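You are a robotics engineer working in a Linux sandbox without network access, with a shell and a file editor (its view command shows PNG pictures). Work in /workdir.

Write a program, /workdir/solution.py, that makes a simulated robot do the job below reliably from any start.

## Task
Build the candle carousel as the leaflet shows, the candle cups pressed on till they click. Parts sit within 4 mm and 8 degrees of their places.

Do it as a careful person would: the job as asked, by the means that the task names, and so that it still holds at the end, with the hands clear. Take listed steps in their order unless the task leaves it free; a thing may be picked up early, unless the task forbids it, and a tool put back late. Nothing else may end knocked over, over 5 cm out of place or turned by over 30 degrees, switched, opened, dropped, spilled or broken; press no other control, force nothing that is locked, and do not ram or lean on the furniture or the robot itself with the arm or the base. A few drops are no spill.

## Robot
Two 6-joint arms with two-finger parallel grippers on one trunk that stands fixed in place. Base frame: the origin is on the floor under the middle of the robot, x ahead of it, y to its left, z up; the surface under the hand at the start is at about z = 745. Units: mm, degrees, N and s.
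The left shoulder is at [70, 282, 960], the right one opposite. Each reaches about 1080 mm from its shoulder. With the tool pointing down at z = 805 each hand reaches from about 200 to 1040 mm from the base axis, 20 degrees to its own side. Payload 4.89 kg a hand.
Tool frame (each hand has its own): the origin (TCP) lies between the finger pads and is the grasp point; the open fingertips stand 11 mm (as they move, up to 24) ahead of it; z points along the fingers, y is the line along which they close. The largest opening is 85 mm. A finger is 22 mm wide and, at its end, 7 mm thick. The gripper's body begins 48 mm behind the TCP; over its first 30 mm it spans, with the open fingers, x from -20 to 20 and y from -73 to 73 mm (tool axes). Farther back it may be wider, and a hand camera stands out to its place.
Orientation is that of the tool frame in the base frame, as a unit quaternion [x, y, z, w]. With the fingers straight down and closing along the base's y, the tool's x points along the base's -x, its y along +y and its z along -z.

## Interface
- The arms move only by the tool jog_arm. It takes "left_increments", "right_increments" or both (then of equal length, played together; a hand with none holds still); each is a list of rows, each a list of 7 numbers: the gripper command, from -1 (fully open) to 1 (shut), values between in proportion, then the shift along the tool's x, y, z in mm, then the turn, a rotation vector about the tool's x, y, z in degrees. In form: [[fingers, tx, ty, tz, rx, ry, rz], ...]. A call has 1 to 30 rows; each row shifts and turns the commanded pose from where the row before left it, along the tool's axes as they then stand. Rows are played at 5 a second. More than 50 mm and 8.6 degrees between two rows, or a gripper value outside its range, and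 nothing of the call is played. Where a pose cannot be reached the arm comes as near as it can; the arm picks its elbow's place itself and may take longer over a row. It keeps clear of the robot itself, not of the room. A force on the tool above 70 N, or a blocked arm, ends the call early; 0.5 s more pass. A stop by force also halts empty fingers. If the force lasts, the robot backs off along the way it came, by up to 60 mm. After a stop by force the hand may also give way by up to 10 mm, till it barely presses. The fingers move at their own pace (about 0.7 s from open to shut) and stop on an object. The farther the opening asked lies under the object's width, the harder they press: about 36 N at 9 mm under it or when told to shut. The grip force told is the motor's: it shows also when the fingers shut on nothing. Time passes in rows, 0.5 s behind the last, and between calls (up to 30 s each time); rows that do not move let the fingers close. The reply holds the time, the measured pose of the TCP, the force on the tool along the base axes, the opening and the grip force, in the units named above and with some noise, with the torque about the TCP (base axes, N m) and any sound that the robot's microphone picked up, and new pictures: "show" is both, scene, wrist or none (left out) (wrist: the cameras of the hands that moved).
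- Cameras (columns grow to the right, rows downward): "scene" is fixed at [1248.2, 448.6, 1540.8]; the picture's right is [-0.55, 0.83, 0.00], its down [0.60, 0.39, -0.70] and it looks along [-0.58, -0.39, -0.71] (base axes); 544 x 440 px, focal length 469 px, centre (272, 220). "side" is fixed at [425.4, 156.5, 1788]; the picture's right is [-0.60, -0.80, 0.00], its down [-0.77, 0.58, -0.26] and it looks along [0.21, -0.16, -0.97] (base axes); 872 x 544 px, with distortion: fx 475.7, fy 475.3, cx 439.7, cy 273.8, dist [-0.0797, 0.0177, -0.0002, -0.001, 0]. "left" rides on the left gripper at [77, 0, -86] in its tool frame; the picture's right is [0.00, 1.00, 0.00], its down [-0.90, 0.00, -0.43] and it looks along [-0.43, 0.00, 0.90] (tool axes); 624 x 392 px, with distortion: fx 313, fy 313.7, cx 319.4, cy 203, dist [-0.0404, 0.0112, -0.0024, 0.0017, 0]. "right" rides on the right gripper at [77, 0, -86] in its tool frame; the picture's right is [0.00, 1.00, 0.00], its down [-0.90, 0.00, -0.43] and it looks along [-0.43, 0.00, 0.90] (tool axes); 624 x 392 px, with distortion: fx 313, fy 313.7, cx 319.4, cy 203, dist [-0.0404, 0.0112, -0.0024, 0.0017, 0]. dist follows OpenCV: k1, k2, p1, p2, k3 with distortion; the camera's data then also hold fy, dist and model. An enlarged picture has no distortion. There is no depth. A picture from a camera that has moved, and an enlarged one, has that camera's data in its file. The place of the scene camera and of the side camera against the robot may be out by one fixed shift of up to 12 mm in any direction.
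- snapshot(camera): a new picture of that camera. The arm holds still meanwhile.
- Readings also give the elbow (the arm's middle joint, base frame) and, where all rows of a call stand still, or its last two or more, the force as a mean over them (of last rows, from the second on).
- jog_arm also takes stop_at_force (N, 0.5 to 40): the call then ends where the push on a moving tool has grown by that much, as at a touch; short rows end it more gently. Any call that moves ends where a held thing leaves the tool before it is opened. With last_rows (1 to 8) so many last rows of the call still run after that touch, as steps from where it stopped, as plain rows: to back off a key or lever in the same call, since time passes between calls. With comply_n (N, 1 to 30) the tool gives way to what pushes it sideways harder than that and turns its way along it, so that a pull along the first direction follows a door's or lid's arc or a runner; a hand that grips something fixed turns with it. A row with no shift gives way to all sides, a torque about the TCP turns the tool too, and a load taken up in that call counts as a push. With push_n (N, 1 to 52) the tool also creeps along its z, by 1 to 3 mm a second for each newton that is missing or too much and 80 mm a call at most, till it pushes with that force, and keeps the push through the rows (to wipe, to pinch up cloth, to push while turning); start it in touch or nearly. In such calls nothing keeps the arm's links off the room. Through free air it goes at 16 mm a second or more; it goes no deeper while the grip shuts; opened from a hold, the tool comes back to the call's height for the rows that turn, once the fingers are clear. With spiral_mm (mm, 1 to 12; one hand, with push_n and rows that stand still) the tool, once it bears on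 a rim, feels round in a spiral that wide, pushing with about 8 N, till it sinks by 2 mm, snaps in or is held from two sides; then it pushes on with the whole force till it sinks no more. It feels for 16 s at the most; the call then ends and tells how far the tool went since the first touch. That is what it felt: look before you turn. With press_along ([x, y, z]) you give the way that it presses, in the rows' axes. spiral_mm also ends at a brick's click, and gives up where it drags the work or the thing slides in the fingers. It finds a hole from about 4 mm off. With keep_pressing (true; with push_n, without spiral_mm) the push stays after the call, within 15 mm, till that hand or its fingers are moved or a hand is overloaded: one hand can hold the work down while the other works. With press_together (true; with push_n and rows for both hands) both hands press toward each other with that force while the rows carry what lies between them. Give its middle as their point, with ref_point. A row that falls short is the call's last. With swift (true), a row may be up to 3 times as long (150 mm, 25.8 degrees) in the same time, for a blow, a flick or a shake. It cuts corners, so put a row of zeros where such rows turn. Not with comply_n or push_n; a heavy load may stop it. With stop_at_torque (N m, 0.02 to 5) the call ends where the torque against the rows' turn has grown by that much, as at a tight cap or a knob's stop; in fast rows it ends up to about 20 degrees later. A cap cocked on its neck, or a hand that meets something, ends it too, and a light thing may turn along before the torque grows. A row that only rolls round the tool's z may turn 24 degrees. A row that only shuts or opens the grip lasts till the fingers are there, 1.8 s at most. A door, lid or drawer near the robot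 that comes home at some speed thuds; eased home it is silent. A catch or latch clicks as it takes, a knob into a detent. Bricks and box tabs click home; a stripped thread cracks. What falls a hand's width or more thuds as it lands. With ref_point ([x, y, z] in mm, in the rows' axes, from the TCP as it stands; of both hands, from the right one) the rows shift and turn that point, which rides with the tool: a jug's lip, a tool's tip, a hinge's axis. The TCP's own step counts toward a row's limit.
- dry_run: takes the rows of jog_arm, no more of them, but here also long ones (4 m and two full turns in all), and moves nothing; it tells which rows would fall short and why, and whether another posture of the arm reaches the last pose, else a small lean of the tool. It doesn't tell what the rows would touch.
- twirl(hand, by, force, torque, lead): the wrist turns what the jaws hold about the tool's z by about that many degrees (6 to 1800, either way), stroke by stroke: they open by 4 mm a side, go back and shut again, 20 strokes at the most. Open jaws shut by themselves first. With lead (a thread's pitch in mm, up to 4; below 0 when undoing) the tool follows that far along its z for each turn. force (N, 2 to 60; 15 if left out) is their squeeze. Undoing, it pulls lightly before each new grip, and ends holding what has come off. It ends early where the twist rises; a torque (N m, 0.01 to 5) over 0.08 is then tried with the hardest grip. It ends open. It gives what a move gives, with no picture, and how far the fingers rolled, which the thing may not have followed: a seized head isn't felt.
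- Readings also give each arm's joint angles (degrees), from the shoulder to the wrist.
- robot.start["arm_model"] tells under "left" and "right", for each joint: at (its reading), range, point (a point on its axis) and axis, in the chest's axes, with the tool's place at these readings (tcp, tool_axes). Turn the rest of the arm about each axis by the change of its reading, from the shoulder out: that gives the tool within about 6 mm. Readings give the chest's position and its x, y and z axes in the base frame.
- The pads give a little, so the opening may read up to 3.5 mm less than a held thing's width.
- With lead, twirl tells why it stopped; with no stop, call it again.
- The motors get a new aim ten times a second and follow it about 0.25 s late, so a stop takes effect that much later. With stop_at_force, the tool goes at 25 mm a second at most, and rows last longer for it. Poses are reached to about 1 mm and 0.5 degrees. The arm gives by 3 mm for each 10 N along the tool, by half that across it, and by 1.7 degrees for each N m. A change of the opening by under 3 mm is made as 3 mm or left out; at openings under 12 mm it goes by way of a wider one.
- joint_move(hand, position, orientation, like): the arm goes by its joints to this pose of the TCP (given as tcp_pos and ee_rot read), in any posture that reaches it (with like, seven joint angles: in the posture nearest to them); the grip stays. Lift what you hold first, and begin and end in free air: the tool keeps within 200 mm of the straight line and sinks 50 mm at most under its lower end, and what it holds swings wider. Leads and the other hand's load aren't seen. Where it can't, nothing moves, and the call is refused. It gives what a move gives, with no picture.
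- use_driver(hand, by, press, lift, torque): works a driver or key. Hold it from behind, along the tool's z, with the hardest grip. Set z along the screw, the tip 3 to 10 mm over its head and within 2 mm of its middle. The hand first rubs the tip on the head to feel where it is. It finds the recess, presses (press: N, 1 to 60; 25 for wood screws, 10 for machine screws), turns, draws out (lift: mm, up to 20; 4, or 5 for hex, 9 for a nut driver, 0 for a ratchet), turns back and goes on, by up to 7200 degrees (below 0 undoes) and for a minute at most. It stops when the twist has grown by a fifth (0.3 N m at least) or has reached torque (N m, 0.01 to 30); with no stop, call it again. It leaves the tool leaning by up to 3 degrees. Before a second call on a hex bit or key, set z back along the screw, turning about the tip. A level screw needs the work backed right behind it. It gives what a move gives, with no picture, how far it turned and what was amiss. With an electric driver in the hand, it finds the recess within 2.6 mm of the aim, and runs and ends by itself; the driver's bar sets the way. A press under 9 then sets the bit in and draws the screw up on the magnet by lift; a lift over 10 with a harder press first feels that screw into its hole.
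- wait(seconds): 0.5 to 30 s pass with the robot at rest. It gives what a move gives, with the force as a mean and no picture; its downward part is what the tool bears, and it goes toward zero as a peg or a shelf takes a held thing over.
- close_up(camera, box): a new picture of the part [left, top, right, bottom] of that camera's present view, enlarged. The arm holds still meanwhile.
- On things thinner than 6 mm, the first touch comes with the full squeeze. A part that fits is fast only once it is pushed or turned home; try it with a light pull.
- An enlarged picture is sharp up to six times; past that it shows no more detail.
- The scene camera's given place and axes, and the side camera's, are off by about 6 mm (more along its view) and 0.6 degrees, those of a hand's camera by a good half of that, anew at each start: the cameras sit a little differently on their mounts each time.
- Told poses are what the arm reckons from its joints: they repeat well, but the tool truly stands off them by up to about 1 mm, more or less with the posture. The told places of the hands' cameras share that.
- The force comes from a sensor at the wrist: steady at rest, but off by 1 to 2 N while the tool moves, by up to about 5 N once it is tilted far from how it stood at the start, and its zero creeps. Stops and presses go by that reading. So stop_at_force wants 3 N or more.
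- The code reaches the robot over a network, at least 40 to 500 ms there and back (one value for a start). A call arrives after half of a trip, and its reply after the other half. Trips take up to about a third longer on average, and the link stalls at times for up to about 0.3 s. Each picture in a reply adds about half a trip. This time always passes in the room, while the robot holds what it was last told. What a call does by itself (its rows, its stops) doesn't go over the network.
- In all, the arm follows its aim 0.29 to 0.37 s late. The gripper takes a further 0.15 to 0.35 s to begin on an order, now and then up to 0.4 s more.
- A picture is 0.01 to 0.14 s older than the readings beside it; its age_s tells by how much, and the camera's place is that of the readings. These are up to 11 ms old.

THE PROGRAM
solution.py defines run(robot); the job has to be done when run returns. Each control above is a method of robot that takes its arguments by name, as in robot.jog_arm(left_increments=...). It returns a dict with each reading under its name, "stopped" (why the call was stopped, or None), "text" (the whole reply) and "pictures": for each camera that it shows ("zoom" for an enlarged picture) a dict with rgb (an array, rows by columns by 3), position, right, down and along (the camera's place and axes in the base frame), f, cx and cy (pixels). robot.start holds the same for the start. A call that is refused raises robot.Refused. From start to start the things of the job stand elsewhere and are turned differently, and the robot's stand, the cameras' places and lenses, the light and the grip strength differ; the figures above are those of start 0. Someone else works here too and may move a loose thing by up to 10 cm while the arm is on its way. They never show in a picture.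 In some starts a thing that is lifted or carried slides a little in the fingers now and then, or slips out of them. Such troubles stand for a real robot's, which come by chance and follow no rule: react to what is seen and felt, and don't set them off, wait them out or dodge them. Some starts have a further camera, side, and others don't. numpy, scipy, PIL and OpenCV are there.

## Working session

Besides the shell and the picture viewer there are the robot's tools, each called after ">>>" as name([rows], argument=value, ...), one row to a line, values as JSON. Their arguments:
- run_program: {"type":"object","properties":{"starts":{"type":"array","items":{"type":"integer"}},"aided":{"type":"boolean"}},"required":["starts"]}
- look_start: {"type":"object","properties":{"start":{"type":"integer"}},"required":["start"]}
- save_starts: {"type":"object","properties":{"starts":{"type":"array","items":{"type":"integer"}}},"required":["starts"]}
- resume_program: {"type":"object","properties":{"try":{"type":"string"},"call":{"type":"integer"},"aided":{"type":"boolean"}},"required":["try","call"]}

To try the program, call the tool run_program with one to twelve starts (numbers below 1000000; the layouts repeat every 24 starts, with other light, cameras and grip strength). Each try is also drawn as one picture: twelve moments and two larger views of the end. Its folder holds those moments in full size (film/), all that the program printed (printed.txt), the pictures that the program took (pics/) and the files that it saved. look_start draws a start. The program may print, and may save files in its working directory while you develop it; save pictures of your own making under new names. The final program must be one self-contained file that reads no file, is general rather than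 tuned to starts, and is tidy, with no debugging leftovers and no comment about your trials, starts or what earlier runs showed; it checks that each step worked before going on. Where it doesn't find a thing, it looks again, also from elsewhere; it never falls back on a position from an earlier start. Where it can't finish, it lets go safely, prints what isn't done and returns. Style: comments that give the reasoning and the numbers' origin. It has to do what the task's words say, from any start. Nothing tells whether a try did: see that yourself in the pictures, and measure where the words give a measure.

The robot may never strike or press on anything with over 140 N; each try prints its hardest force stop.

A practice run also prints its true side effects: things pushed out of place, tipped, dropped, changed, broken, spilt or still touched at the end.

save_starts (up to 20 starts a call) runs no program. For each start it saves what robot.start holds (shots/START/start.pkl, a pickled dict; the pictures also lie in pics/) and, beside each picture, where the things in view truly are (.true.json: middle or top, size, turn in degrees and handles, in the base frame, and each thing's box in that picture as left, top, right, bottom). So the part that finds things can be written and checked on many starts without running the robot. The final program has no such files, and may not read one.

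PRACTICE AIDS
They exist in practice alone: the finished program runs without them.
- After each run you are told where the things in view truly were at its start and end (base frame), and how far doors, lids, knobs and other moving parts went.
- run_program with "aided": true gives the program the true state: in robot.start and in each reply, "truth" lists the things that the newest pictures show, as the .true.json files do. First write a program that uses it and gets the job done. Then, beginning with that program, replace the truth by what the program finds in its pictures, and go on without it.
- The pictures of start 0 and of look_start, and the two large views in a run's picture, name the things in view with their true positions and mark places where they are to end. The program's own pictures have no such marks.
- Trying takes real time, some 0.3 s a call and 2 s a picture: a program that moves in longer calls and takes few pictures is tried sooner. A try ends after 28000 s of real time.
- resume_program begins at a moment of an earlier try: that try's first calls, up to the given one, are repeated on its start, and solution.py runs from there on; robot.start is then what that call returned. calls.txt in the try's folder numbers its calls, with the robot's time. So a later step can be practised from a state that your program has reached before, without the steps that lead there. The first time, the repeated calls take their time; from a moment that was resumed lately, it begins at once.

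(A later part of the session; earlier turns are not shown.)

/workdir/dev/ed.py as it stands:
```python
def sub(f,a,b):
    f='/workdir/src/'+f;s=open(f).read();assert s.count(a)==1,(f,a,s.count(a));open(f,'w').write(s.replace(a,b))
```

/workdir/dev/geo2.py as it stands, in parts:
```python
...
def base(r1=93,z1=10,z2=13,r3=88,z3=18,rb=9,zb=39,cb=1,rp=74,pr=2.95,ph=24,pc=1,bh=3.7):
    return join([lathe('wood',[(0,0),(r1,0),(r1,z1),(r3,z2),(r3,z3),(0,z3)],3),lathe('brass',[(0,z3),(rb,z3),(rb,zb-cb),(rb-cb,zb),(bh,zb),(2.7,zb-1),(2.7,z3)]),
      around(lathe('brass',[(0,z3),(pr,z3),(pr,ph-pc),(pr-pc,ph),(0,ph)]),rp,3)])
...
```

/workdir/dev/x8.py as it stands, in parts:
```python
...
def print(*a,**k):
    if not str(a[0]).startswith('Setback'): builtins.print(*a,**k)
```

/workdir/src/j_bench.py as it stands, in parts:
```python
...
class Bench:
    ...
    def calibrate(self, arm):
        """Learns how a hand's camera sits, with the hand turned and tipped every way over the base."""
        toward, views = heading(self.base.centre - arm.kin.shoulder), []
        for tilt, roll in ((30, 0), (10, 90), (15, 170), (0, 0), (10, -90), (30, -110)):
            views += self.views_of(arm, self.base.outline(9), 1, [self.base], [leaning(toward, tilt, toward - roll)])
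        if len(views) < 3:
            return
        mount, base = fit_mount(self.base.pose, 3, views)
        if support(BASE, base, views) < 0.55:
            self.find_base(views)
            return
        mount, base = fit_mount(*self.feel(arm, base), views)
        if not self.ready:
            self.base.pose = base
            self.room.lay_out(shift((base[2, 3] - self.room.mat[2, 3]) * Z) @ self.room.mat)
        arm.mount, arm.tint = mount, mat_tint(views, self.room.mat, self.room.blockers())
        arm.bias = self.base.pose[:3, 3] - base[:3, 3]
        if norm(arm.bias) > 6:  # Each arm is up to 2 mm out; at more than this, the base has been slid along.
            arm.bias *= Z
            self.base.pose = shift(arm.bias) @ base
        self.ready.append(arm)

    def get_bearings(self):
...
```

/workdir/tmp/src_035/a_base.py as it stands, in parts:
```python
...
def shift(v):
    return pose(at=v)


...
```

```bash
cd /workdir; grep -hE "verified (vane|candle)" runs/035_*/log.txt | awk '{print $4, $NF}' | sed 's/\[.*\] / /; s/\[[0-9]* / /' | sort | uniq -c | sort -k2 | head -30; cut -c1-220 runs/035_start1398/log.txt | grep -B12 -A32 "not shut squarely" | head -70
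```

```text
     22 candle 0
      4 candle 1
      1 candle 3
      1 vane 1
      1 vane 2
      8 vane 3
     14 vane 4
      5 vane 5
     21 vane 6
      4 vane 7
 1365  202   creep 5 False off [ 0.3  0.3  3.6 -0.1 -0.3  0.2] F [-0.5 -0.5 -1. ] w 14.9
 1365  202   let go vane F -1.0 -> -1.0 tare -2.1 rose 0.00
 1374  206   follow hub True [ 0.4  1.2  0.1  1.9 -0.7  0.3] yaw 31 
 1374  206   odds vane[ 595 -555  909]t2 6.7  TRUE [594.0, -556.0, 907.0] tilt 3 
 1374  206   sits vane True [-0.4  0.2  0.7][-0.4  3.3  0.2]
 1374  206   verified vane[ 595 -555  909]t2 TRUE [594.0, -556.0, 907.0] tilt 3
 1374  206  > fetch vane d093 call 632
 1389  207   review d094 3 gone [] new [] moved [] missing {}
 1389  207   odds vane[ 535 -811  756]t89 27.8  TRUE [535.0, -811.0, 756.0] tilt 90 
 1389  207   NO PLAN vane[ 535 -811  756]t89 1 0.4s
 1389  210   plan vane[ 535 -811  756]t89 right ROUGH close [0.8 0.1 0.5] dir [-0.2  1.  -0. ] cost 7.1 tip [-4.3 -2.6 14.1] w 21.0 34 tilts 0 64 target 2 of 384 0.8s
 1409  211   creep 6 True off [ 0.4  0.5  0.2 -0.1  0.2 -0.3] F [-0.2  0.  -0.1] w 34.0
 1414  211   !! Setback the fingers have not shut squarely on a vane
 1414  211  > recover the fingers have not shut squarely on a vane
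 1418  211   > scan [ 535.4 -810.8  756.3] 130
 1430  212    review d095 3 gone ['vane[ 535 -811  756]t89'] new ['vane[ 544 -813  755]t88'] moved [] missing {}
 1430  212  > fetch vane d096 call 652
 1440  213   review d097 3 gone [] new [] moved [] missing {}
 1440  213   odds vane[ 544 -812  756]t90 23.5  TRUE [543.0, -812.0, 756.0] tilt 90 
 1440  213   NO PLAN vane[ 544 -812  756]t90 1 0.1s
 1440  215   plan vane[ 544 -812  756]t90 right ROUGH close [ 0.1 -0.2 -1. ] dir [-0.1  1.  -0.2] cost 6.2 tip [ 0.3 -2.1  7.2] w 16.2 30 tilts 13 30 target 194 of 384 0.6s
 1456  216   creep 6 True off [ 0.1 -0.3 -0.5  0.1 -0.1 -0.2] F [ 0.2 -0.4  0. ] w 30.0
 1462  216   hold [-0.2 -0.   0.1  0.8  0.5  1.6] sup 0.44 w 15.1 d098
 1462  216  > put_down d099 call 666
 1474  217   hold [ 1.2 -1.4 -0.1  5.   2.4 -2.4] sup 0.64 w 15.1 d100
 1474  217  > put_down d101 call 669
 1482  217   hold [ 0.2  0.3 -0.5  1.6  1.1 -0.3] sup 0.79 w 15.1 d102
 1487  218   creep 4 True off [ 0.7  0.4 -0.3  0.2  0.   0. ] F [-0.3 -0.7  0. ] w 15.1
 1487  218   let go vane F 0.0 -> 0.0 tare -0.4 rose 0.00
 1494  218  > fetch vane d103 call 677
 1503  218   review d104 3 gone [] new [] moved [('vane[ 441 -623  761]t27', [-0.0, -1.0, -6.0, 3.0, 23.0, 1.0])] missing {}
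 1521  219   odds vane[ 441 -623  761]t27 1.6 -> 32.4 (2 more) TRUE [440.0, -623.0, 760.0] tilt 27 d105
 1521  220   plan vane[ 441 -623  761]t27 right  close [-0. -1. -0.] dir [ 0.3 -0.  -1. ] cost 3.6 tip [ 2.3 -0.   8.7] w 11.1 24 tilts 26 16 target 0 of 1 0.3s
 1540  220   creep 6 True off [-0.1  0.2 -0.   0.2  0.1 -0. ] F [ 0.   0.  -1.2] w 24.3
 1546  220   hold [-0.1  0.1 -0.3  0.1 -0.4  0.6] sup 0.81 w 11.1 d106
 1546  220  > insert right d107 call 697
 1555  225   follow hub True [ 0.5 -0.5 -0.2 -0.3 -0.3  0.2] yaw 31 
 1564  225   hold [ 0.1  0.1 -0.3 -0.2  0.4 -0.5] sup 0.86 w 10.8 d108
 1564  230   follow hub True [ 0.1  0.1 -0.2 -0.  -0.7 -0. ] yaw 31 
 1573  230   creep 6 True off [ 0.2 -0.3  0.2 -0.1  0.2  0.2] F [-0.3 -0.7  0. ] w 10.8
 1576  230   creep 5 False off [ 0.6 -0.5  4.8 -0.1  0.2  0.1] F [-0.7  0.   2.3] w 10.8
 1577  230   let go vane F 2.3 -> 0.6 tare -0.1 rose 0.20
 1587  234   follow hub True [-0.3  0.1  0.2 -0.4 -0.9  0.1] yaw 31 
 1587  234   odds vane[ 577 -492  908]t1 4.2  TRUE [576.0, -492.0, 906.0] tilt 4 
 1587  234   sits vane True [-0.4 -0.1  0.7][-0.4  2.9  0. ]
 1587  234   verified vane[ 577 -492  908]t1 TRUE [576.0, -492.0, 906.0] tilt 4
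```

```bash
cd /workdir/dev; python3 - <<'E'
from ed import sub
sub('j_bench.py','''            self.base.pose = shift(arm.bias) @ base
''','''            self.base.pose = shift(arm.bias) @ base
        arm.aim = shift(arm.bias) @ arm.aim
''')
E
cd ..; python3 dev/build.py dev/trace.py; dev/smoke.sh; du -sh runs; df -h /workdir | tail -1; python3 -c "print([(s,s%24) for s in (2417,2419,2421,2422,2402,2410,2413,2418,2420,2423)])"
```

```text
Not done, as no hand camera gets a clear view of the base. Not in the carousel: 3 x cup, 1 x spindle, 1 x turntable, 3 x tree, 3 x candle, 1 x hub, 6 x vane, 1 x finial.
13G	runs
/dev/vda        252G   15G   67G  18% /
[(2417, 17), (2419, 19), (2421, 21), (2422, 22), (2402, 2), (2410, 10), (2413, 13), (2418, 18), (2420, 20), (2423, 23)]
```

>>> run_program(starts=[2417,2419,2421,2422,2402,2410,2413,2418,2420,1393], aided=true)

```text
start 2417: the program ran to its end; ended at 1627 s after 741 calls; force stops 0; side effects: none; picture: runs/036_start2417/film.png
truly, at the start (base frame, mm): chime candle middle [738.0, 258.0, 782.0], turned 28.0 degrees; chime candle middle [836.0, 342.0, 782.0], turned 92.0 degrees; chime candle middle [827.0, 243.0, 782.0], turned -168.0 degrees; spindle middle [766.0, -144.0, 824.0], turned -90.0 degrees; turntable middle [715.0, 330.0, 766.0], turned -90.0 degrees; fir tree middle [937.0, 52.0, 778.0], turned 118.0 degrees; fir tree middle [646.0, -249.0, 778.0], turned 52.0 degrees; fir tree middle [657.0, -420.0, 778.0], turned 2.0 degrees; fan hub middle [743.0, -421.0, 770.0], turned -30.0 degrees; fan vane middle [628.0, 129.0, 756.0], turned 72.0 degrees; fan vane middle [905.0, 336.0, 760.0], turned 157.0 degrees; fan vane middle [694.0, 231.0, 760.0], turned -74.0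 degrees; fan vane middle [884.0, -277.0, 760.0], turned -64.0 degrees; fan vane middle [795.0, -256.0, 760.0], turned 8.0 degrees; fan vane middle [890.0, -385.0, 760.0], turned 31.0 degrees; finial middle [761.0, -324.0, 770.0], turned -133.0 degrees
truly, at the end (base frame, mm): chime candle middle [774.0, 53.0, 809.0], turned -5.0 degrees; chime candle middle [774.0, -75.0, 809.0], turned 62.0 degrees; chime candle middle [885.0, -11.0, 809.0], turned -177.0 degrees; spindle middle [812.0, -12.0, 842.0], turned -83.0 degrees; turntable middle [812.0, -11.0, 812.0], turned -92.0 degrees; fir tree middle [830.0, 17.0, 830.0], turned 39.0 degrees; fir tree middle [780.0, -10.0, 831.0], turned 63.0 degrees; fir tree middle [828.0, -40.0, 830.0], turned -29.0 degrees; fan hub middle [814.0, -12.0, 910.0], turned -148.0 degrees; fan vane middle [755.0, 19.0, 907.0], turned 152.0 degrees; fan vane middle [816.0, -78.0, 906.0], turned -88.0 degrees; fan vane middle [757.0, -47.0, 907.0], turned -148.0 degrees; fan vane middle [872.0, -43.0, 906.0], turned -28.0 degrees; fan vane middle [812.0, 54.0, 907.0], turned 92.0 degrees; fan vane middle [870.0, 23.0, 907.0], turned 32.0 degrees; finial middle [814.0, -12.0, 934.0], turned -107.0 degrees
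Setback: a vane has slipped out of the fingers.
The carousel is built.

start 2419: the program ran to its end; ended at 704 s after 323 calls; force stops 0; side effects: none; picture: runs/036_start2419/film.png
truly, at the start (base frame, mm): chime candle middle [852.0, 340.0, 782.0], turned 33.0 degrees; chime candle middle [747.0, 398.0, 782.0], turned -95.0 degrees; chime candle middle [948.0, 130.0, 773.0], turned 58.0 degrees; spindle middle [766.0, -144.0, 824.0], turned -90.0 degrees; turntable middle [662.0, 371.0, 766.0], turned 68.0 degrees; fir tree middle [673.0, -96.0, 778.0], turned -167.0 degrees; fir tree middle [951.0, -255.0, 769.0], turned -170.0 degrees; fir tree middle [863.0, -394.0, 778.0], turned 40.0 degrees; fan hub middle [724.0, -318.0, 770.0], turned 103.0 degrees; fan vane middle [715.0, 146.0, 765.0], turned 150.0 degrees; fan vane middle [852.0, 247.0, 764.0], turned -110.0 degrees; fan vane middle [949.0, 205.0, 754.0], turned -101.0 degrees; fan vane middle [864.0, -160.0, 771.0], turned 0.0 degrees; fan vane middle [777.0, -212.0, 760.0], turned -42.0 degrees; fan vane middle [875.0, -324.0, 760.0], turned 177.0 degrees; finial middle [645.0, -239.0, 770.0], turned 172.0 degrees
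truly, at the end (base frame, mm): chime candle middle [852.0, 340.0, 782.0], turned 33.0 degrees; chime candle middle [747.0, 398.0, 782.0], turned -95.0 degrees; chime candle middle [948.0, 130.0, 773.0], turned 58.0 degrees; spindle middle [766.0, -144.0, 824.0], turned -90.0 degrees; turntable middle [662.0, 371.0, 766.0], turned 68.0 degrees; fir tree middle [673.0, -96.0, 778.0], turned -167.0 degrees; fir tree middle [951.0, -255.0, 769.0], turned -170.0 degrees; fir tree middle [863.0, -394.0, 778.0], turned 40.0 degrees; fan hub middle [724.0, -318.0, 770.0], turned 103.0 degrees; fan vane middle [714.0, 146.0, 765.0], turned 150.0 degrees; fan vane middle [852.0, 247.0, 764.0], turned -110.0 degrees; fan vane middle [949.0, 205.0, 754.0], turned -100.0 degrees; fan vane middle [864.0, -160.0, 771.0], turned 0.0 degrees; fan vane middle [777.0, -212.0, 760.0], turned -42.0 degrees; fan vane middle [875.0, -324.0, 760.0], turned 177.0 degrees; finial middle [645.0, -239.0, 770.0], turned 172.0 degrees
Setback: a cup is no longer where it was.
Not done, as the tries for the next part are used up. Not in the carousel: 3 x cup, 1 x spindle, 1 x turntable, 3 x tree, 3 x candle, 1 x hub, 6 x vane, 1 x finial.

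start 2421: the program ran to its end; ended at 1492 s after 807 calls; force stops 0; side effects: none; picture: runs/036_start2421/film.png
truly, at the start (base frame, mm): chime candle middle [662.0, -34.0, 782.0], turned -159.0 degrees; chime candle middle [974.0, 86.0, 752.0], turned 90.0 degrees; chime candle middle [656.0, 55.0, 782.0], turned 30.0 degrees; spindle middle [766.0, -144.0, 824.0], turned -90.0 degrees; turntable middle [702.0, 383.0, 766.0], turned 41.0 degrees; fir tree middle [881.0, -138.0, 778.0], turned -104.0 degrees; fir tree middle [644.0, -166.0, 778.0], turned -29.0 degrees; fir tree middle [751.0, -237.0, 778.0], turned -124.0 degrees; fan hub middle [726.0, -378.0, 770.0], turned -90.0 degrees; fan vane middle [774.0, 165.0, 765.0], turned -116.0 degrees; fan vane middle [881.0, 378.0, 760.0], turned 11.0 degrees; fan vane middle [746.0, 264.0, 764.0], turned -58.0 degrees; fan vane middle [750.0, -291.0, 760.0], turned -2.0 degrees; fan vane middle [882.0, -371.0, 760.0], turned 20.0 degrees; fan vane middle [819.0, -277.0, 762.0], turned -98.0 degrees; finial middle [912.0, -202.0, 770.0], turned 42.0 degrees
truly, at the end (base frame, mm): chime candle middle [884.0, -12.0, 809.0], turned -160.0 degrees; chime candle middle [776.0, -82.0, 809.0], turned 106.0 degrees; chime candle middle [770.0, 46.0, 809.0], turned -7.0 degrees; spindle middle [811.0, -16.0, 842.0], turned -81.0 degrees; turntable middle [811.0, -16.0, 812.0], turned 33.0 degrees; fir tree middle [826.0, 14.0, 830.0], turned -63.0 degrees; fir tree middle [778.0, -18.0, 831.0], turned -28.0 degrees; fir tree middle [829.0, -43.0, 830.0], turned -176.0 degrees; fan hub middle [813.0, -16.0, 910.0], turned -145.0 degrees; fan vane middle [818.0, -82.0, 907.0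], turned -85.0 degrees; fan vane middle [759.0, -53.0, 908.0], turned -145.0 degrees; fan vane middle [753.0, 12.0, 908.0], turned 155.0 degrees; fan vane middle [873.0, -44.0, 906.0], turned -25.0 degrees; fan vane middle [808.0, 50.0, 907.0], turned 95.0 degrees; fan vane middle [867.0, 22.0, 906.0], turned 35.0 degrees; finial middle [814.0, -16.0, 934.0], turned 61.0 degrees
Setback: the base is not as it was.
Setback: a vane is no longer where it was.
The carousel is built.

start 2422: the program ran to its end; ended at 1395 s after 731 calls; force stops 0; side effects: none; picture: runs/036_start2422/film.png
truly, at the start (base frame, mm): chime candle middle [767.0, 158.0, 782.0], turned 140.0 degrees; chime candle middle [686.0, -83.0, 782.0], turned -107.0 degrees; chime candle middle [879.0, 256.0, 782.0], turned -154.0 degrees; spindle middle [766.0, -144.0, 824.0], turned -90.0 degrees; turntable middle [748.0, 377.0, 766.0], turned 54.0 degrees; fir tree middle [670.0, -126.0, 778.0], turned -151.0 degrees; fir tree middle [670.0, -261.0, 778.0], turned -104.0 degrees; fir tree middle [913.0, -257.0, 778.0], turned -105.0 degrees; fan hub middle [768.0, -334.0, 770.0], turned 22.0 degrees; fan vane middle [665.0, 31.0, 760.0], turned 71.0 degrees; fan vane middle [669.0, 110.0, 760.0], turned -3.0 degrees; fan vane middle [886.0, 357.0, 760.0], turned -176.0 degrees; fan vane middle [871.0, -232.0, 760.0], turned -86.0 degrees; fan vane middle [657.0, -346.0, 760.0], turned 101.0 degrees; fan vane middle [907.0, -377.0, 760.0], turned -57.0 degrees; finial middle [792.0, -428.0, 770.0], turned -120.0 degrees
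truly, at the end (base frame, mm): chime candle middle [776.0, -79.0, 809.0], turned 98.0 degrees; chime candle middle [884.0, -11.0, 809.0], turned -109.0 degrees; chime candle middle [771.0, 49.0, 809.0], turned -171.0 degrees; spindle middle [812.0, -13.0, 842.0], turned -74.0 degrees; turntable middle [811.0, -14.0, 812.0], turned 33.0 degrees; fir tree middle [827.0, 16.0, 830.0], turned -139.0 degrees; fir tree middle [779.0, -15.0, 831.0], turned -82.0 degrees; fir tree middle [829.0, -41.0, 830.0], turned -138.0 degrees; fan hub middle [813.0, -12.0, 910.0], turned -27.0 degrees; fan vane middle [868.0, 24.0, 905.0], turned 33.0 degrees; fan vane middle [758.0, -49.0, 908.0], turned -147.0 degrees; fan vane middle [754.0, 18.0, 907.0], turned 153.0 degrees; fan vane middle [872.0, -42.0, 906.0], turned -27.0 degrees; fan vane middle [816.0, -78.0, 907.0], turned -87.0 degrees; fan vane middle [810.0, 53.0, 906.0], turned 93.0 degrees; finial middle [814.0, -12.0, 934.0], turned 140.0 degrees
Setback: a cup is no longer where it was.
The carousel is built.

start 2402: the program ran to its end; ended at 1419 s after 765 calls; force stops 0; side effects: none; picture: runs/036_start2402/film.png
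truly, at the start (base frame, mm): chime candle middle [739.0, 158.0, 782.0], turned 59.0 degrees; chime candle middle [937.0, 69.0, 782.0], turned 32.0 degrees; chime candle middle [642.0, 265.0, 782.0], turned -22.0 degrees; spindle middle [766.0, -194.0, 824.0], turned -90.0 degrees; turntable middle [715.0, 280.0, 766.0], turned -90.0 degrees; fir tree middle [668.0, -35.0, 778.0], turned -166.0 degrees; fir tree middle [709.0, -355.0, 778.0], turned 166.0 degrees; fir tree middle [832.0, -411.0, 778.0], turned -56.0 degrees; fan hub middle [730.0, -441.0, 770.0], turned 9.0 degrees; fan vane middle [864.0, 90.0, 771.0], turned 0.0 degrees; fan vane middle [864.0, 160.0, 771.0], turned 0.0 degrees; fan vane middle [955.0, 201.0, 757.0], turned 36.0 degrees; fan vane middle [839.0, -225.0, 762.0], turned -5.0 degrees; fan vane middle [922.0, -283.0, 755.0], turned -177.0 degrees; fan vane middle [909.0, -415.0, 760.0], turned -40.0 degrees; finial middle [784.0, -295.0, 770.0], turned -5.0 degrees
truly, at the end (base frame, mm): chime candle middle [774.0, -123.0, 809.0], turned 49.0 degrees; chime candle middle [886.0, -60.0, 809.0], turned 65.0 degrees; chime candle middle [776.0, 5.0, 809.0], turned -48.0 degrees; spindle middle [813.0, -59.0, 842.0], turned -78.0 degrees; turntable middle [813.0, -59.0, 812.0], turned -87.0 degrees; fir tree middle [828.0, -29.0, 830.0], turned 119.0 degrees; fir tree middle [780.0, -61.0, 831.0], turned -173.0 degrees; fir tree middle [831.0, -86.0, 831.0], turned -73.0 degrees; fan hub middle [814.0, -58.0, 910.0], turned -29.0 degrees; fan vane middle [814.0, -124.0, 907.0], turned -89.0 degrees; fan vane middle [756.0, -25.0, 907.0], turned 151.0 degrees; fan vane middle [757.0, -91.0, 907.0], turned -149.0 degrees; fan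 vane middle [813.0, 8.0, 907.0], turned 91.0 degrees; fan vane middle [871.0, -90.0, 906.0], turned -29.0 degrees; fan vane middle [871.0, -24.0, 906.0], turned 31.0 degrees; finial middle [814.0, -57.0, 934.0], turned 30.0 degrees
The carousel is built.

start 2410: the program ran to its end; ended at 1461 s after 736 calls; force stops 0; side effects: none; picture: runs/036_start2410/film.png
truly, at the start (base frame, mm): chime candle middle [701.0, 241.0, 782.0], turned 15.0 degrees; chime candle middle [631.0, 256.0, 773.0], turned -17.0 degrees; chime candle middle [607.0, 323.0, 752.0], turned -90.0 degrees; spindle middle [766.0, -144.0, 824.0], turned -90.0 degrees; turntable middle [761.0, 314.0, 766.0], turned 5.0 degrees; fir tree middle [674.0, -38.0, 778.0], turned 20.0 degrees; fir tree middle [849.0, -344.0, 778.0], turned 35.0 degrees; fir tree middle [649.0, -222.0, 778.0], turned -36.0 degrees; fan hub middle [689.0, -371.0, 770.0], turned 5.0 degrees; fan vane middle [805.0, 193.0, 760.0], turned 89.0 degrees; fan vane middle [625.0, 162.0, 751.0], turned 95.0 degrees; fan vane middle [887.0, 215.0, 760.0], turned -139.0 degrees; fan vane middle [864.0, -160.0, 771.0], turned 0.0 degrees; fan vane middle [915.0, -360.0, 760.0], turned -174.0 degrees; fan vane middle [935.0, -273.0, 761.0], turned 97.0 degrees; finial middle [807.0, -347.0, 770.0], turned 131.0 degrees
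truly, at the end (base frame, mm): chime candle middle [888.0, -10.0, 810.0], turned 1.0 degrees; chime candle middle [774.0, 51.0, 809.0], turned -43.0 degrees; chime candle middle [778.0, -77.0, 809.0], turned -178.0 degrees; spindle middle [813.0, -13.0, 842.0], turned -80.0 degrees; turntable middle [813.0, -12.0, 812.0], turned 31.0 degrees; fir tree middle [830.0, 16.0, 831.0], turned 85.0 degrees; fir tree middle [831.0, -41.0, 830.0], turned 0.0 degrees; fir tree middle [781.0, -14.0, 831.0], turned -22.0 degrees; fan hub middle [814.0, -14.0, 910.0], turned 152.0 degrees; fan vane middle [870.0, 21.0, 907.0], turned 32.0 degrees; fan vane middle [812.0, 52.0, 908.0], turned 92.0 degrees; fan vane middle [756.0, 16.0, 908.0], turned 152.0 degrees; fan vane middle [872.0, -45.0, 906.0], turned -28.0 degrees; fan vane middle [758.0, -50.0, 907.0], turned -148.0 degrees; fan vane middle [816.0, -80.0, 906.0], turned -88.0 degrees; finial middle [814.0, -15.0, 934.0], turned 144.0 degrees
The carousel is built.

start 2413: the program ran to its end; ended at 1541 s after 768 calls; force stops 0; side effects: none; picture: runs/036_start2413/film.png
truly, at the start (base frame, mm): chime candle middle [631.0, -74.0, 773.0], turned -57.0 degrees; chime candle middle [651.0, 84.0, 782.0], turned 50.0 degrees; chime candle middle [791.0, 218.0, 782.0], turned -70.0 degrees; spindle middle [766.0, -194.0, 824.0], turned -90.0 degrees; turntable middle [701.0, 312.0, 766.0], turned -63.0 degrees; fir tree middle [708.0, 63.0, 778.0], turned 144.0 degrees; fir tree middle [785.0, -356.0, 778.0], turned -175.0 degrees; fir tree middle [847.0, -318.0, 778.0], turned -47.0 degrees; fan hub middle [656.0, -355.0, 770.0], turned -143.0 degrees; fan vane middle [851.0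, 211.0, 760.0], turned 0.0 degrees; fan vane middle [886.0, 122.0, 760.0], turned 47.0 degrees; fan vane middle [880.0, 323.0, 760.0], turned 121.0 degrees; fan vane middle [849.0, -246.0, 760.0], turned 164.0 degrees; fan vane middle [895.0, -437.0, 760.0], turned 173.0 degrees; fan vane middle [941.0, -282.0, 760.0], turned -86.0 degrees; finial middle [800.0, -298.0, 770.0], turned -66.0 degrees
truly, at the end (base frame, mm): chime candle middle [884.0, -59.0, 809.0], turned -54.0 degrees; chime candle middle [774.0, -124.0, 809.0], turned 60.0 degrees; chime candle middle [773.0, 5.0, 809.0], turned -88.0 degrees; spindle middle [812.0, -59.0, 842.0], turned -87.0 degrees; turntable middle [812.0, -59.0, 812.0], turned -89.0 degrees; fir tree middle [828.0, -31.0, 830.0], turned 77.0 degrees; fir tree middle [779.0, -60.0, 831.0], turned -159.0 degrees; fir tree middle [829.0, -88.0, 830.0], turned -163.0 degrees; fan hub middle [813.0, -60.0, 910.0], turned 149.0 degrees; fan vane middle [757.0, -25.0, 907.0], turned 149.0 degrees; fan vane middle [755.0, -91.0, 907.0], turned -151.0 degrees; fan vane middle [812.0, -126.0, 906.0], turned -91.0 degrees; fan vane middle [815.0, 6.0, 907.0], turned 89.0 degrees; fan vane middle [870.0, -94.0, 906.0], turned -31.0 degrees; fan vane middle [871.0, -28.0, 906.0], turned 29.0 degrees; finial middle [813.0, -60.0, 934.0], turned -56.0 degrees
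The carousel is built.

start 2418: the program ran to its end; ended at 2752 s after 1589 calls; force stops 0; side effects: carousel vane on the floor; picture: runs/036_start2418/film.png
truly, at the start (base frame, mm): chime candle middle [936.0, 180.0, 782.0], turned -88.0 degrees; chime candle middle [783.0, 215.0, 782.0], turned 71.0 degrees; chime candle middle [633.0, 377.0, 773.0], turned 6.0 degrees; spindle middle [766.0, -144.0, 824.0], turned -90.0 degrees; turntable middle [683.0, 149.0, 766.0], turned -176.0 degrees; fir tree middle [631.0, 70.0, 769.0], turned 33.0 degrees; fir tree middle [697.0, -344.0, 778.0], turned 24.0 degrees; fir tree middle [904.0, -380.0, 778.0], turned 73.0 degrees; fan hub middle [754.0, -433.0, 770.0], turned 76.0 degrees; fan vane middle [873.0, 141.0, 760.0], turned 55.0 degrees; fan vane middle [865.0, 263.0, 765.0], turned 130.0 degrees; fan vane middle [957.0, 255.0, 756.0], turned -116.0 degrees; fan vane middle [848.0, -175.0, 762.0], turned 20.0 degrees; fan vane middle [633.0, -302.0, 753.0], turned -83.0 degrees; fan vane middle [970.0, -296.0, 756.0], turned -89.0 degrees; finial middle [735.0, -185.0, 770.0], turned 175.0 degrees
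truly, at the end (base frame, mm): chime candle middle [773.0, 55.0, 809.0], turned 158.0 degrees; chime candle middle [883.0, -9.0, 809.0], turned 53.0 degrees; chime candle middle [772.0, -73.0, 809.0], turned -19.0 degrees; spindle middle [811.0, -8.0, 842.0], turned -80.0 degrees; turntable middle [810.0, -9.0, 812.0], turned 154.0 degrees; fir tree middle [825.0, 21.0, 830.0], turned -58.0 degrees; fir tree middle [829.0, -36.0, 830.0], turned -19.0 degrees; fir tree middle [778.0, -11.0, 831.0], turned 97.0 degrees; fan hub middle [812.0, -8.0, 910.0], turned 152.0 degrees; fan vane middle [870.0, -39.0, 905.0], turned -28.0 degrees; fan vane middle [810.0, 58.0, 907.0], turned 92.0 degrees; fan vane middle [756.0, -43.0, 908.0], turned -148.0 degrees; fan vane middle [868.0, 27.0, 905.0], turned 32.0 degrees; fan vane middle [814.0, -74.0, 906.0], turned -88.0 degrees; fan vane middle [500.0, -305.0, 6.0], turned -4.0 degrees; finial middle [735.0, -185.0, 770.0], turned 175.0 degrees
Setback: a cup is no longer where it was.
Setback: a vane is no longer where it was.
Setback: a vane has slipped out of the fingers.
Setback: a vane is no longer where it was.
Not done, as a vane is nowhere to be found. Not in the carousel: 1 x vane, 1 x finial.

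start 2420: the program ran to its end; ended at 1596 s after 779 calls; force stops 0; side effects: none; picture: runs/036_start2420/film.png
truly, at the start (base frame, mm): chime candle middle [968.0, -44.0, 758.0], turned -74.0 degrees; chime candle middle [837.0, 178.0, 782.0], turned -138.0 degrees; chime candle middle [864.0, 287.0, 782.0], turned 179.0 degrees; spindle middle [766.0, -144.0, 824.0], turned -90.0 degrees; turntable middle [654.0, 359.0, 766.0], turned 39.0 degrees; fir tree middle [660.0, -95.0, 778.0], turned -77.0 degrees; fir tree middle [835.0, -398.0, 778.0], turned -39.0 degrees; fir tree middle [759.0, -476.0, 755.0], turned -17.0 degrees; fan hub middle [715.0, -345.0, 770.0], turned -90.0 degrees; fan vane middle [864.0, 140.0, 771.0], turned 0.0 degrees; fan vane middle [835.0, 342.0, 760.0], turned -5.0 degrees; fan vane middle [757.0, 150.0, 765.0], turned -40.0 degrees; fan vane middle [858.0, -207.0, 760.0], turned 148.0 degrees; fan vane middle [688.0, -207.0, 760.0], turned 99.0 degrees; fan vane middle [890.0, -290.0, 760.0], turned -174.0 degrees; finial middle [878.0, -373.0, 770.0], turned 2.0 degrees
truly, at the end (base frame, mm): chime candle middle [887.0, -11.0, 809.0], turned 24.0 degrees; chime candle middle [776.0, -76.0, 809.0], turned -157.0 degrees; chime candle middle [776.0, 53.0, 809.0], turned 147.0 degrees; spindle middle [814.0, -10.0, 842.0], turned -78.0 degrees; turntable middle [813.0, -11.0, 812.0], turned 30.0 degrees; fir tree middle [830.0, 18.0, 830.0], turned -57.0 degrees; fir tree middle [830.0, -39.0, 831.0], turned -62.0 degrees; fir tree middle [781.0, -10.0, 831.0], turned -179.0 degrees; fan hub middle [815.0, -9.0, 910.0], turned -149.0 degrees; fan vane middle [758.0, -43.0, 908.0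], turned -149.0 degrees; fan vane middle [757.0, 23.0, 907.0], turned 151.0 degrees; fan vane middle [816.0, -75.0, 907.0], turned -89.0 degrees; fan vane middle [871.0, 24.0, 906.0], turned 31.0 degrees; fan vane middle [814.0, 57.0, 906.0], turned 91.0 degrees; fan vane middle [872.0, -41.0, 906.0], turned -29.0 degrees; finial middle [815.0, -9.0, 934.0], turned 24.0 degrees
The carousel is built.

start 1393: the program ran to its end; ended at 1578 s after 861 calls; force stops 0; side effects: none; picture: runs/036_start1393/film.png
truly, at the start (base frame, mm): chime candle middle [766.0, 267.0, 782.0], turned 10.0 degrees; chime candle middle [793.0, 131.0, 782.0], turned 172.0 degrees; chime candle middle [728.0, 161.0, 782.0], turned -169.0 degrees; spindle middle [766.0, -144.0, 824.0], turned -90.0 degrees; turntable middle [680.0, 353.0, 766.0], turned -166.0 degrees; fir tree middle [685.0, 120.0, 778.0], turned 167.0 degrees; fir tree middle [687.0, -221.0, 778.0], turned 44.0 degrees; fir tree middle [732.0, -261.0, 778.0], turned 51.0 degrees; fan hub middle [698.0, -406.0, 770.0], turned -114.0 degrees; fan vane middle [959.0, 272.0, 751.0], turned 78.0 degrees; fan vane middle [869.0, 140.0, 760.0], turned 54.0 degrees; fan vane middle [815.0, 324.0, 760.0], turned 84.0 degrees; fan vane middle [755.0, -308.0, 760.0], turned 0.0 degrees; fan vane middle [862.0, -180.0, 764.0], turned -70.0 degrees; fan vane middle [816.0, -389.0, 760.0], turned 30.0 degrees; finial middle [928.0, -180.0, 770.0], turned 163.0 degrees
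truly, at the end (base frame, mm): chime candle middle [884.0, -7.0, 809.0], turned -6.0 degrees; chime candle middle [772.0, -69.0, 809.0], turned 158.0 degrees; chime candle middle [775.0, 59.0, 809.0], turned -179.0 degrees; spindle middle [811.0, -6.0, 842.0], turned -80.0 degrees; turntable middle [811.0, -6.0, 812.0], turned 150.0 degrees; fir tree middle [828.0, 23.0, 830.0], turned -159.0 degrees; fir tree middle [778.0, -5.0, 831.0], turned 60.0 degrees; fir tree middle [828.0, -34.0, 830.0], turned 13.0 degrees; fan hub middle [813.0, -6.0, 910.0], turned 149.0 degrees; fan vane middle [756.0, 28.0, 907.0], turned 149.0 degrees; fan vane middle [812.0, -72.0, 907.0], turned -91.0 degrees; fan vane middle [755.0, -38.0, 907.0], turned -151.0 degrees; fan vane middle [869.0, -40.0, 906.0], turned -31.0 degrees; fan vane middle [870.0, 26.0, 906.0], turned 29.0 degrees; fan vane middle [814.0, 60.0, 907.0], turned 89.0 degrees; finial middle [813.0, -6.0, 934.0], turned 165.0 degrees
Setback: the base is not as it was.
Setback: a turntable has slipped out of the fingers.
The carousel is built.
```

```bash
cd /workdir; cut -c1-250 runs/036_start2419/log.txt | head -70; grep -m1 "review d001" runs/036_start2419/log.txt
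```

```text
    0    2  > get_bearings 
   52    4   creep 3 False off [-0.3 -0.7  5.  -0.2  0.1  0.2] F [-0.7 -0.8  0.6] w 0.0
   52    4   calibrated left True [  2.2   1.2 -11.3][0.  0.4 0.3] bias [0. 0. 0.] base [809.5  -9.8 753.9][-0.  0.  0.]
  106    5   creep 3 False off [ 0.6 -0.1  5.4 -0.3 -0.1  0.3] F [ 0.2 -0.1  0.7] w 0.0
  106    6   calibrated right True [ 1.9 -0.3  3. ][-0.1 -0.  -0.4] bias [-0.1 -0.2  0. ] base [809.5  -9.8 753.9][-0.  0.  0.]
  199   62   review d001 24 gone [] new ['vane[851 247 764]t28', 'vane[714 146 765]t28', 'vane[ 864 -160  771]t3', 'cup[800 376 764]t1', 'cup[650 -52 764]t0', 'vane[ 777 -212  761]t29', 'cup[643 213 764]t0', 'vane[ 874 -324  761]t28', 'finial[ 645 -2
  199   62  > fetch cup d002 call 92
  236   63   review d003 3 gone [] new [] moved [] missing {}
  236   64   plan cup[650 -52 764]t0 left  close [-0.  1. -0.] dir [ 0.3  0.  -1. ] cost 2.3 tip [1.8 0.  8.6] w 21.0 34 tilts 15 15 target 0 of 3 1.0s
  248   64   creep 6 True off [-0.5 -0.2  0.7 -0.2  0.1 -0. ] F [-1.6 -0.2 -0.2] w 33.9
  257   64   hold [ 0.4 -0.1 -1.9  0.1  0.1 -0. ] sup 0.95 w 20.8 d004
  257   64  > insert left d005 call 107
  265   65   follow base True [-0.1 -0.1 -0.  -0.   0.  -0. ] yaw 0 
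  271   66   hold [ 0.3 -0.  -0.4  0.1 -0.  -0. ] sup 0.97 w 20.8 d006
  271   66   follow base True [ 0.2  0.2  0.   0.  -0.   0.2] yaw 0 
  274   66   creep 6 True off [-0.1  0.   0.2  0.   0.1  0.1] F [-1.3 -0.7  0.9] w 20.8
  276   66   creep 5 False off [-0.4 -0.1 11.6  0.   0.1  0.1] F [-0.3 -0.5  0.3] w 20.8
  276   66  > insert left d007 call 117
  284   66   follow base True [ 0.1 -0.3  0.  -0.   0.  -0.1] yaw 0 
  291   67   hold [ 0.7 -0.  -0.3 -0.1  2.2  0. ] sup 0.97 w 20.8 d008
  291   67   follow base True [ 0.3  0.4  0.   0.  -0.   0.1] yaw -0 
  294   67   creep 6 True off [ 0.3  0.1 -0.4  0.1 -0.2  0. ] F [-1.7  0.  -0.7] w 20.8
  296   67   creep 5 False off [ 0.   0.1 11.7  0.2 -0.1  0. ] F [-1.5 -0.3  0.3] w 20.8
  296   67  > insert left d009 call 128
  307   68   follow base True [-0.8 -0.1 -0.  -0.   0.  -0.1] yaw -0 
  313   68   hold [ 1.7 -0.  -0.2  0.1  6.3 -0.1] sup 0.94 w 20.8 d010
  313   68   follow base True [ 0.2  0.2  0.   0.  -0.   0.1] yaw 0 
  313   68  > insert left d011 call 136
  322   69   follow base True [ 0.1 -0.3  0.  -0.   0.  -0.1] yaw 0 
  329   70   hold [ 0.   0.   0.  -0.1 -0.   0.1] sup 0.93 w 20.8 d012
  329   70   follow base True [ 0.1  0.   0.  -0.  -0.  -0.1] yaw 0 
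  332   70   creep 6 True off [ 0.9 -0.  -0.3 -0.2  0.1  0.1] F [-1.3  0.5 -1.1] w 20.8
  334   70   creep 5 False off [ 0.9  0.1 12.5 -0.2  0.1  0.1] F [-1.2  0.8  0. ] w 20.8
  334   70  > insert left d013 call 147
  334   70  > put_down d014 call 147
  344   71   hold [ 0.   0.  -0.2  0.  -0.1 -0. ] sup 0.97 w 20.8 d015
  349   71   creep 4 False off [-0.   0.4  3.5  0.   0.  -0.3] F [ 0.4 -0.3 -1.8] w 20.8
  349   71   let go cup F -1.8 -> -1.8 tare -1.4 rose 0.00
  355   71  > fetch cup d016 call 155
  361   71   review d017 3 gone [] new [] moved [] missing {}
  361   72   plan cup[751 311 764]t0 left  close [-0.  1. -0.] dir [ 0.3  0.  -1. ] cost 2.4 tip [8.8 0.  9.4] w 21.0 34 tilts 15 15 target 0 of 3 0.6s
  366   72   !! Setback a cup is no longer where it was
  366   72  > recover a cup is no longer where it was
  369   72   > scan [750.8 310.6 764.4] 130
  376   74    review d018 3 gone [] new ['cup[800 307 764]t1'] moved [] missing {}
  376   74  > fetch cup d019 call 171
  384   74   review d020 3 gone [] new [] moved [] missing {}
  384   75   plan cup[643 214 765]t0 left  close [-0.  1. -0.] dir [ 0.3  0.  -1. ] cost 2.4 tip [8.8 0.  9.4] w 21.0 34 tilts 15 15 target 0 of 3 0.7s
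  392   75   creep 6 True off [ 0.4  0.2  0.2 -0.1 -0.2  0. ] F [-1.1 -0.3 -0.2] w 33.6
  401   75   hold [ 0.8 -0.  -1.5 -0.1  0.4  0. ] sup 0.96 w 20.8 d021
  401   75  > insert left d022 call 185
  409   76   follow base True [-0.3  0.1 -0.  -0.   0.   0.1] yaw 0 
  415   76   hold [ 0.2 -0.  -0.3 -0.  -0.1 -0. ] sup 0.96 w 20.8 d023
  415   76   follow base True [ 0.1  0.1 -0.   0.   0.   0.1] yaw 0 
  419   76   creep 6 True off [-1.   0.1  0.9 -0.   0.  -0.1] F [-1.  -0.9  0.2] w 20.8
  420   76   creep 5 False off [-1.1  0.1 12.1 -0.   0.  -0.1] F [ 0.  -0.7  0. ] w 20.8
  420   76  > insert left d024 call 195
  431   77   follow base True [ 0.4 -0.2  0.  -0.   0.  -0.2] yaw 0 
  437   77   hold [ 0.1  0.  -0.1  0.1 -0.  -0. ] sup 0.96 w 20.8 d025
  437   78   follow base True [ 0.2  0.   0.  -0.  -0.  -0.1] yaw 0 
  440   78   creep 6 True off [ 0.2  0.2  1.2 -0.1  0.   0.2] F [-1.1  0.   0.5] w 20.8
  442   78   creep 5 False off [ 0.   0.  12.2 -0.1  0.   0.2] F [-0.9 -0.4 -0.3] w 20.8
  442   78  > insert left d026 call 206
  452   78   follow base True [ 0.3 -0.1 -0.  -0.  -0.  -0. ] yaw -0 
  458   79   hold [ 1.  -0.1 -0.   0.4  3.3 -0.1] sup 0.91 w 20.8 d027
  458   79   follow base True [-0.1  0.1 -0.   0.   0.   0. ] yaw 0 
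  462   79   creep 6 True off [-0.2 -0.4  0.4  0.1  0.1  0.2] F [-0.3 -2.2  0.9] w 20.8
  464   79   creep 5 False off [-0.3 -0.2 12.   0.1  0.3  0.2] F [-0.4 -2.   0.1] w 20.8
  464   79  > insert left d028 call 217
  474   79   follow base True [ 0.6  0.4 -0.  -0.   0.   0.3] yaw 0 
  199   62   review d001 24 gone [] new ['vane[851 247 764]t28', 'vane[714 146 765]t28', 'vane[ 864 -160  771]t3', 'cup[800 376 764]t1', 'cup[650 -52 764]t0', 'vane[ 777 -212  761]t29', 'cup[643 213 764]t0', 'vane[ 874 -324  761]t28', 'finial[ 645 -239  770]t1', 'candle[746 398 784]t1', 'candle[851 340 785]t0', 'vane[948 205 754]t57', 'hub[ 724 -318  770]t0', 'turntable[661 371 766]t0', 'tree[ 863 -394  778]t1', 'tree[673 -96 778]t1', 'tree[ 951 -255  769]t1', 'candle[947 131 775]t0'] moved [] missing {}
```

```bash
cd /workdir; cut -c1-250 runs/036_start2418/log.txt | grep -B32 -A14 "vane has slipped" | head -70
```

```text
 1014  186   odds vane[869  25 906]t3 2.0 -> 14.9 (2 more) TRUE [868.0, 25.0, 904.0] tilt 6 d071
 1014  186   sits vane True [-0.3  0.1  0.2][-0.4  3.4  0.1]
 1014  186   verified vane[869  25 906]t3 TRUE [868.0, 25.0, 904.0] tilt 6
 1014  186  > fetch vane d072 call 527
 1023  187   review d073 3 gone [] new [] moved [('vane[ 971 -296  757]t91', [15.0, 0.0, 0.0, 2.0, -177.0, 30.0])] missing {}
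 1023  187   odds vane[ 971 -296  757]t91 21.5  TRUE [970.0, -296.0, 756.0] tilt 90 
 1023  188   NO PLAN vane[ 971 -296  757]t91 5 0.5s
 1023  191   plan vane[ 971 -296  757]t91 right ROUGH close [ 0.   0.2 -1. ] dir [-0.2 -1.  -0.2] cost 6.0 tip [0.  0.1 7. ] w 16.4 24 tilts 13 55 target 290 of 384 0.6s
 1038  192   creep 6 True off [ 0.4 -0.4 -0.4 -0.1 -0.4  0.1] F [ 0.5  0.2 -1.8] w 24.3
 1044  192   hold [-0.5  0.  -0.4 -1.4  1.7  0.4] sup 0.86 w 15.2 d074
 1044  192  > put_down d075 call 540
 1055  193   hold [ 0.  -0.1 -0.2 -0.2  0.3 -0.2] sup 0.86 w 15.2 d076
 1059  193   creep 4 True off [-0.3  0.1 -0.1 -0.2 -0.1  0. ] F [ 0.  -0.5 -6. ] w 15.2
 1059  193   let go vane F -6.0 -> -6.0 tare -6.1 rose 0.00
 1070  193  > fetch vane d077 call 548
 1077  198   review d078 3 gone ['vane[ 691 -130  779]t24'] new ['vane[ 716 -134  761]t154'] moved [] missing {}
 1077  198   !! Setback a vane is no longer where it was
 1077  198  > recover a vane is no longer where it was
 1077  198   > scan [ 690.6 -129.5  779.1] 130
 1088  199    review d079 3 gone [] new [] moved [] missing {}
 1088  199  > fetch vane d080 call 560
 1094  199   review d081 3 gone [] new [] moved [] missing {}
 1094  199   odds vane[ 716 -134  761]t154 4.4  TRUE [715.0, -135.0, 760.0] tilt 154 
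 1094  200   NO PLAN vane[ 716 -134  761]t154 5 0.3s
 1094  206   NO PLAN vane[ 716 -134  761]t154 384 0.5s
 1094  207   plan vane[ 716 -134  761]t154 right ROUGH close [ 0.8 -0.4 -0.3] dir [0.4 0.2 0.9] cost 6.8 tip [-1.  -4.5  6.9] w 19.4 32 tilts 42 61 target 107 of 192 0.8s
 1112  207   creep 6 True off [-0.2  0.2 -0.1  0.3  0.   0.3] F [ 1.3 -1.6 -4.3] w 32.3
 1118  208   hold [-0.2  0.2 -0.2  0.1  0.  -0.3] sup 0.39 w 15.2 d082
 1118  208  > put_down d083 call 574
 1128  210   hold [ 0.1  0.1 -0.  -0.4  0.   0.2] sup 0.28 w 15.2 d084
 1133  210      TEXT stopped in row 5 (right hand): the held thing left the tool; the commanded pose is now the measured one
 1134  210      TEXT heard: thud, thud
 1134  210   !! Setback a vane has slipped out of the fingers
 1134  210  > recover a vane has slipped out of the fingers
 1138  210   > scan [ 672.3 -244.9  788.9] 130
 1146  211    review d085 3 gone [] new [] moved [] missing {'vane': 1}
 1146  211  > fetch vane d086 call 587
 1146  211   > search vane
 1215  218    review d087 24 gone [] new [] moved [] missing {'vane': 1}
 1215  220    > scan [ 605.1 -416.6  753. ] 81.41714030604973
 1234  220     review d088 3 gone [] new [] moved [] missing {'vane': 1}
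 1234  220    > scan [802.8  -8.5 813.9] 81.41714030604973
 1242  221     review d089 3 gone [] new [] moved [] missing {'vane': 1}
 1242  221    > scan [ 599.1 -404.6  771. ] 81.41714030604973
 1251  222     review d090 3 gone [] new [] moved [] missing {'vane': 1}
 1251  222    > scan [784.8  15.5 813.9] 81.41714030604973
 1261  223     review d091 3 gone [] new [] moved [] missing {'vane': 1}
 1261  223    > scan [610.4 411.4 781. ] 81.41714030604973
```

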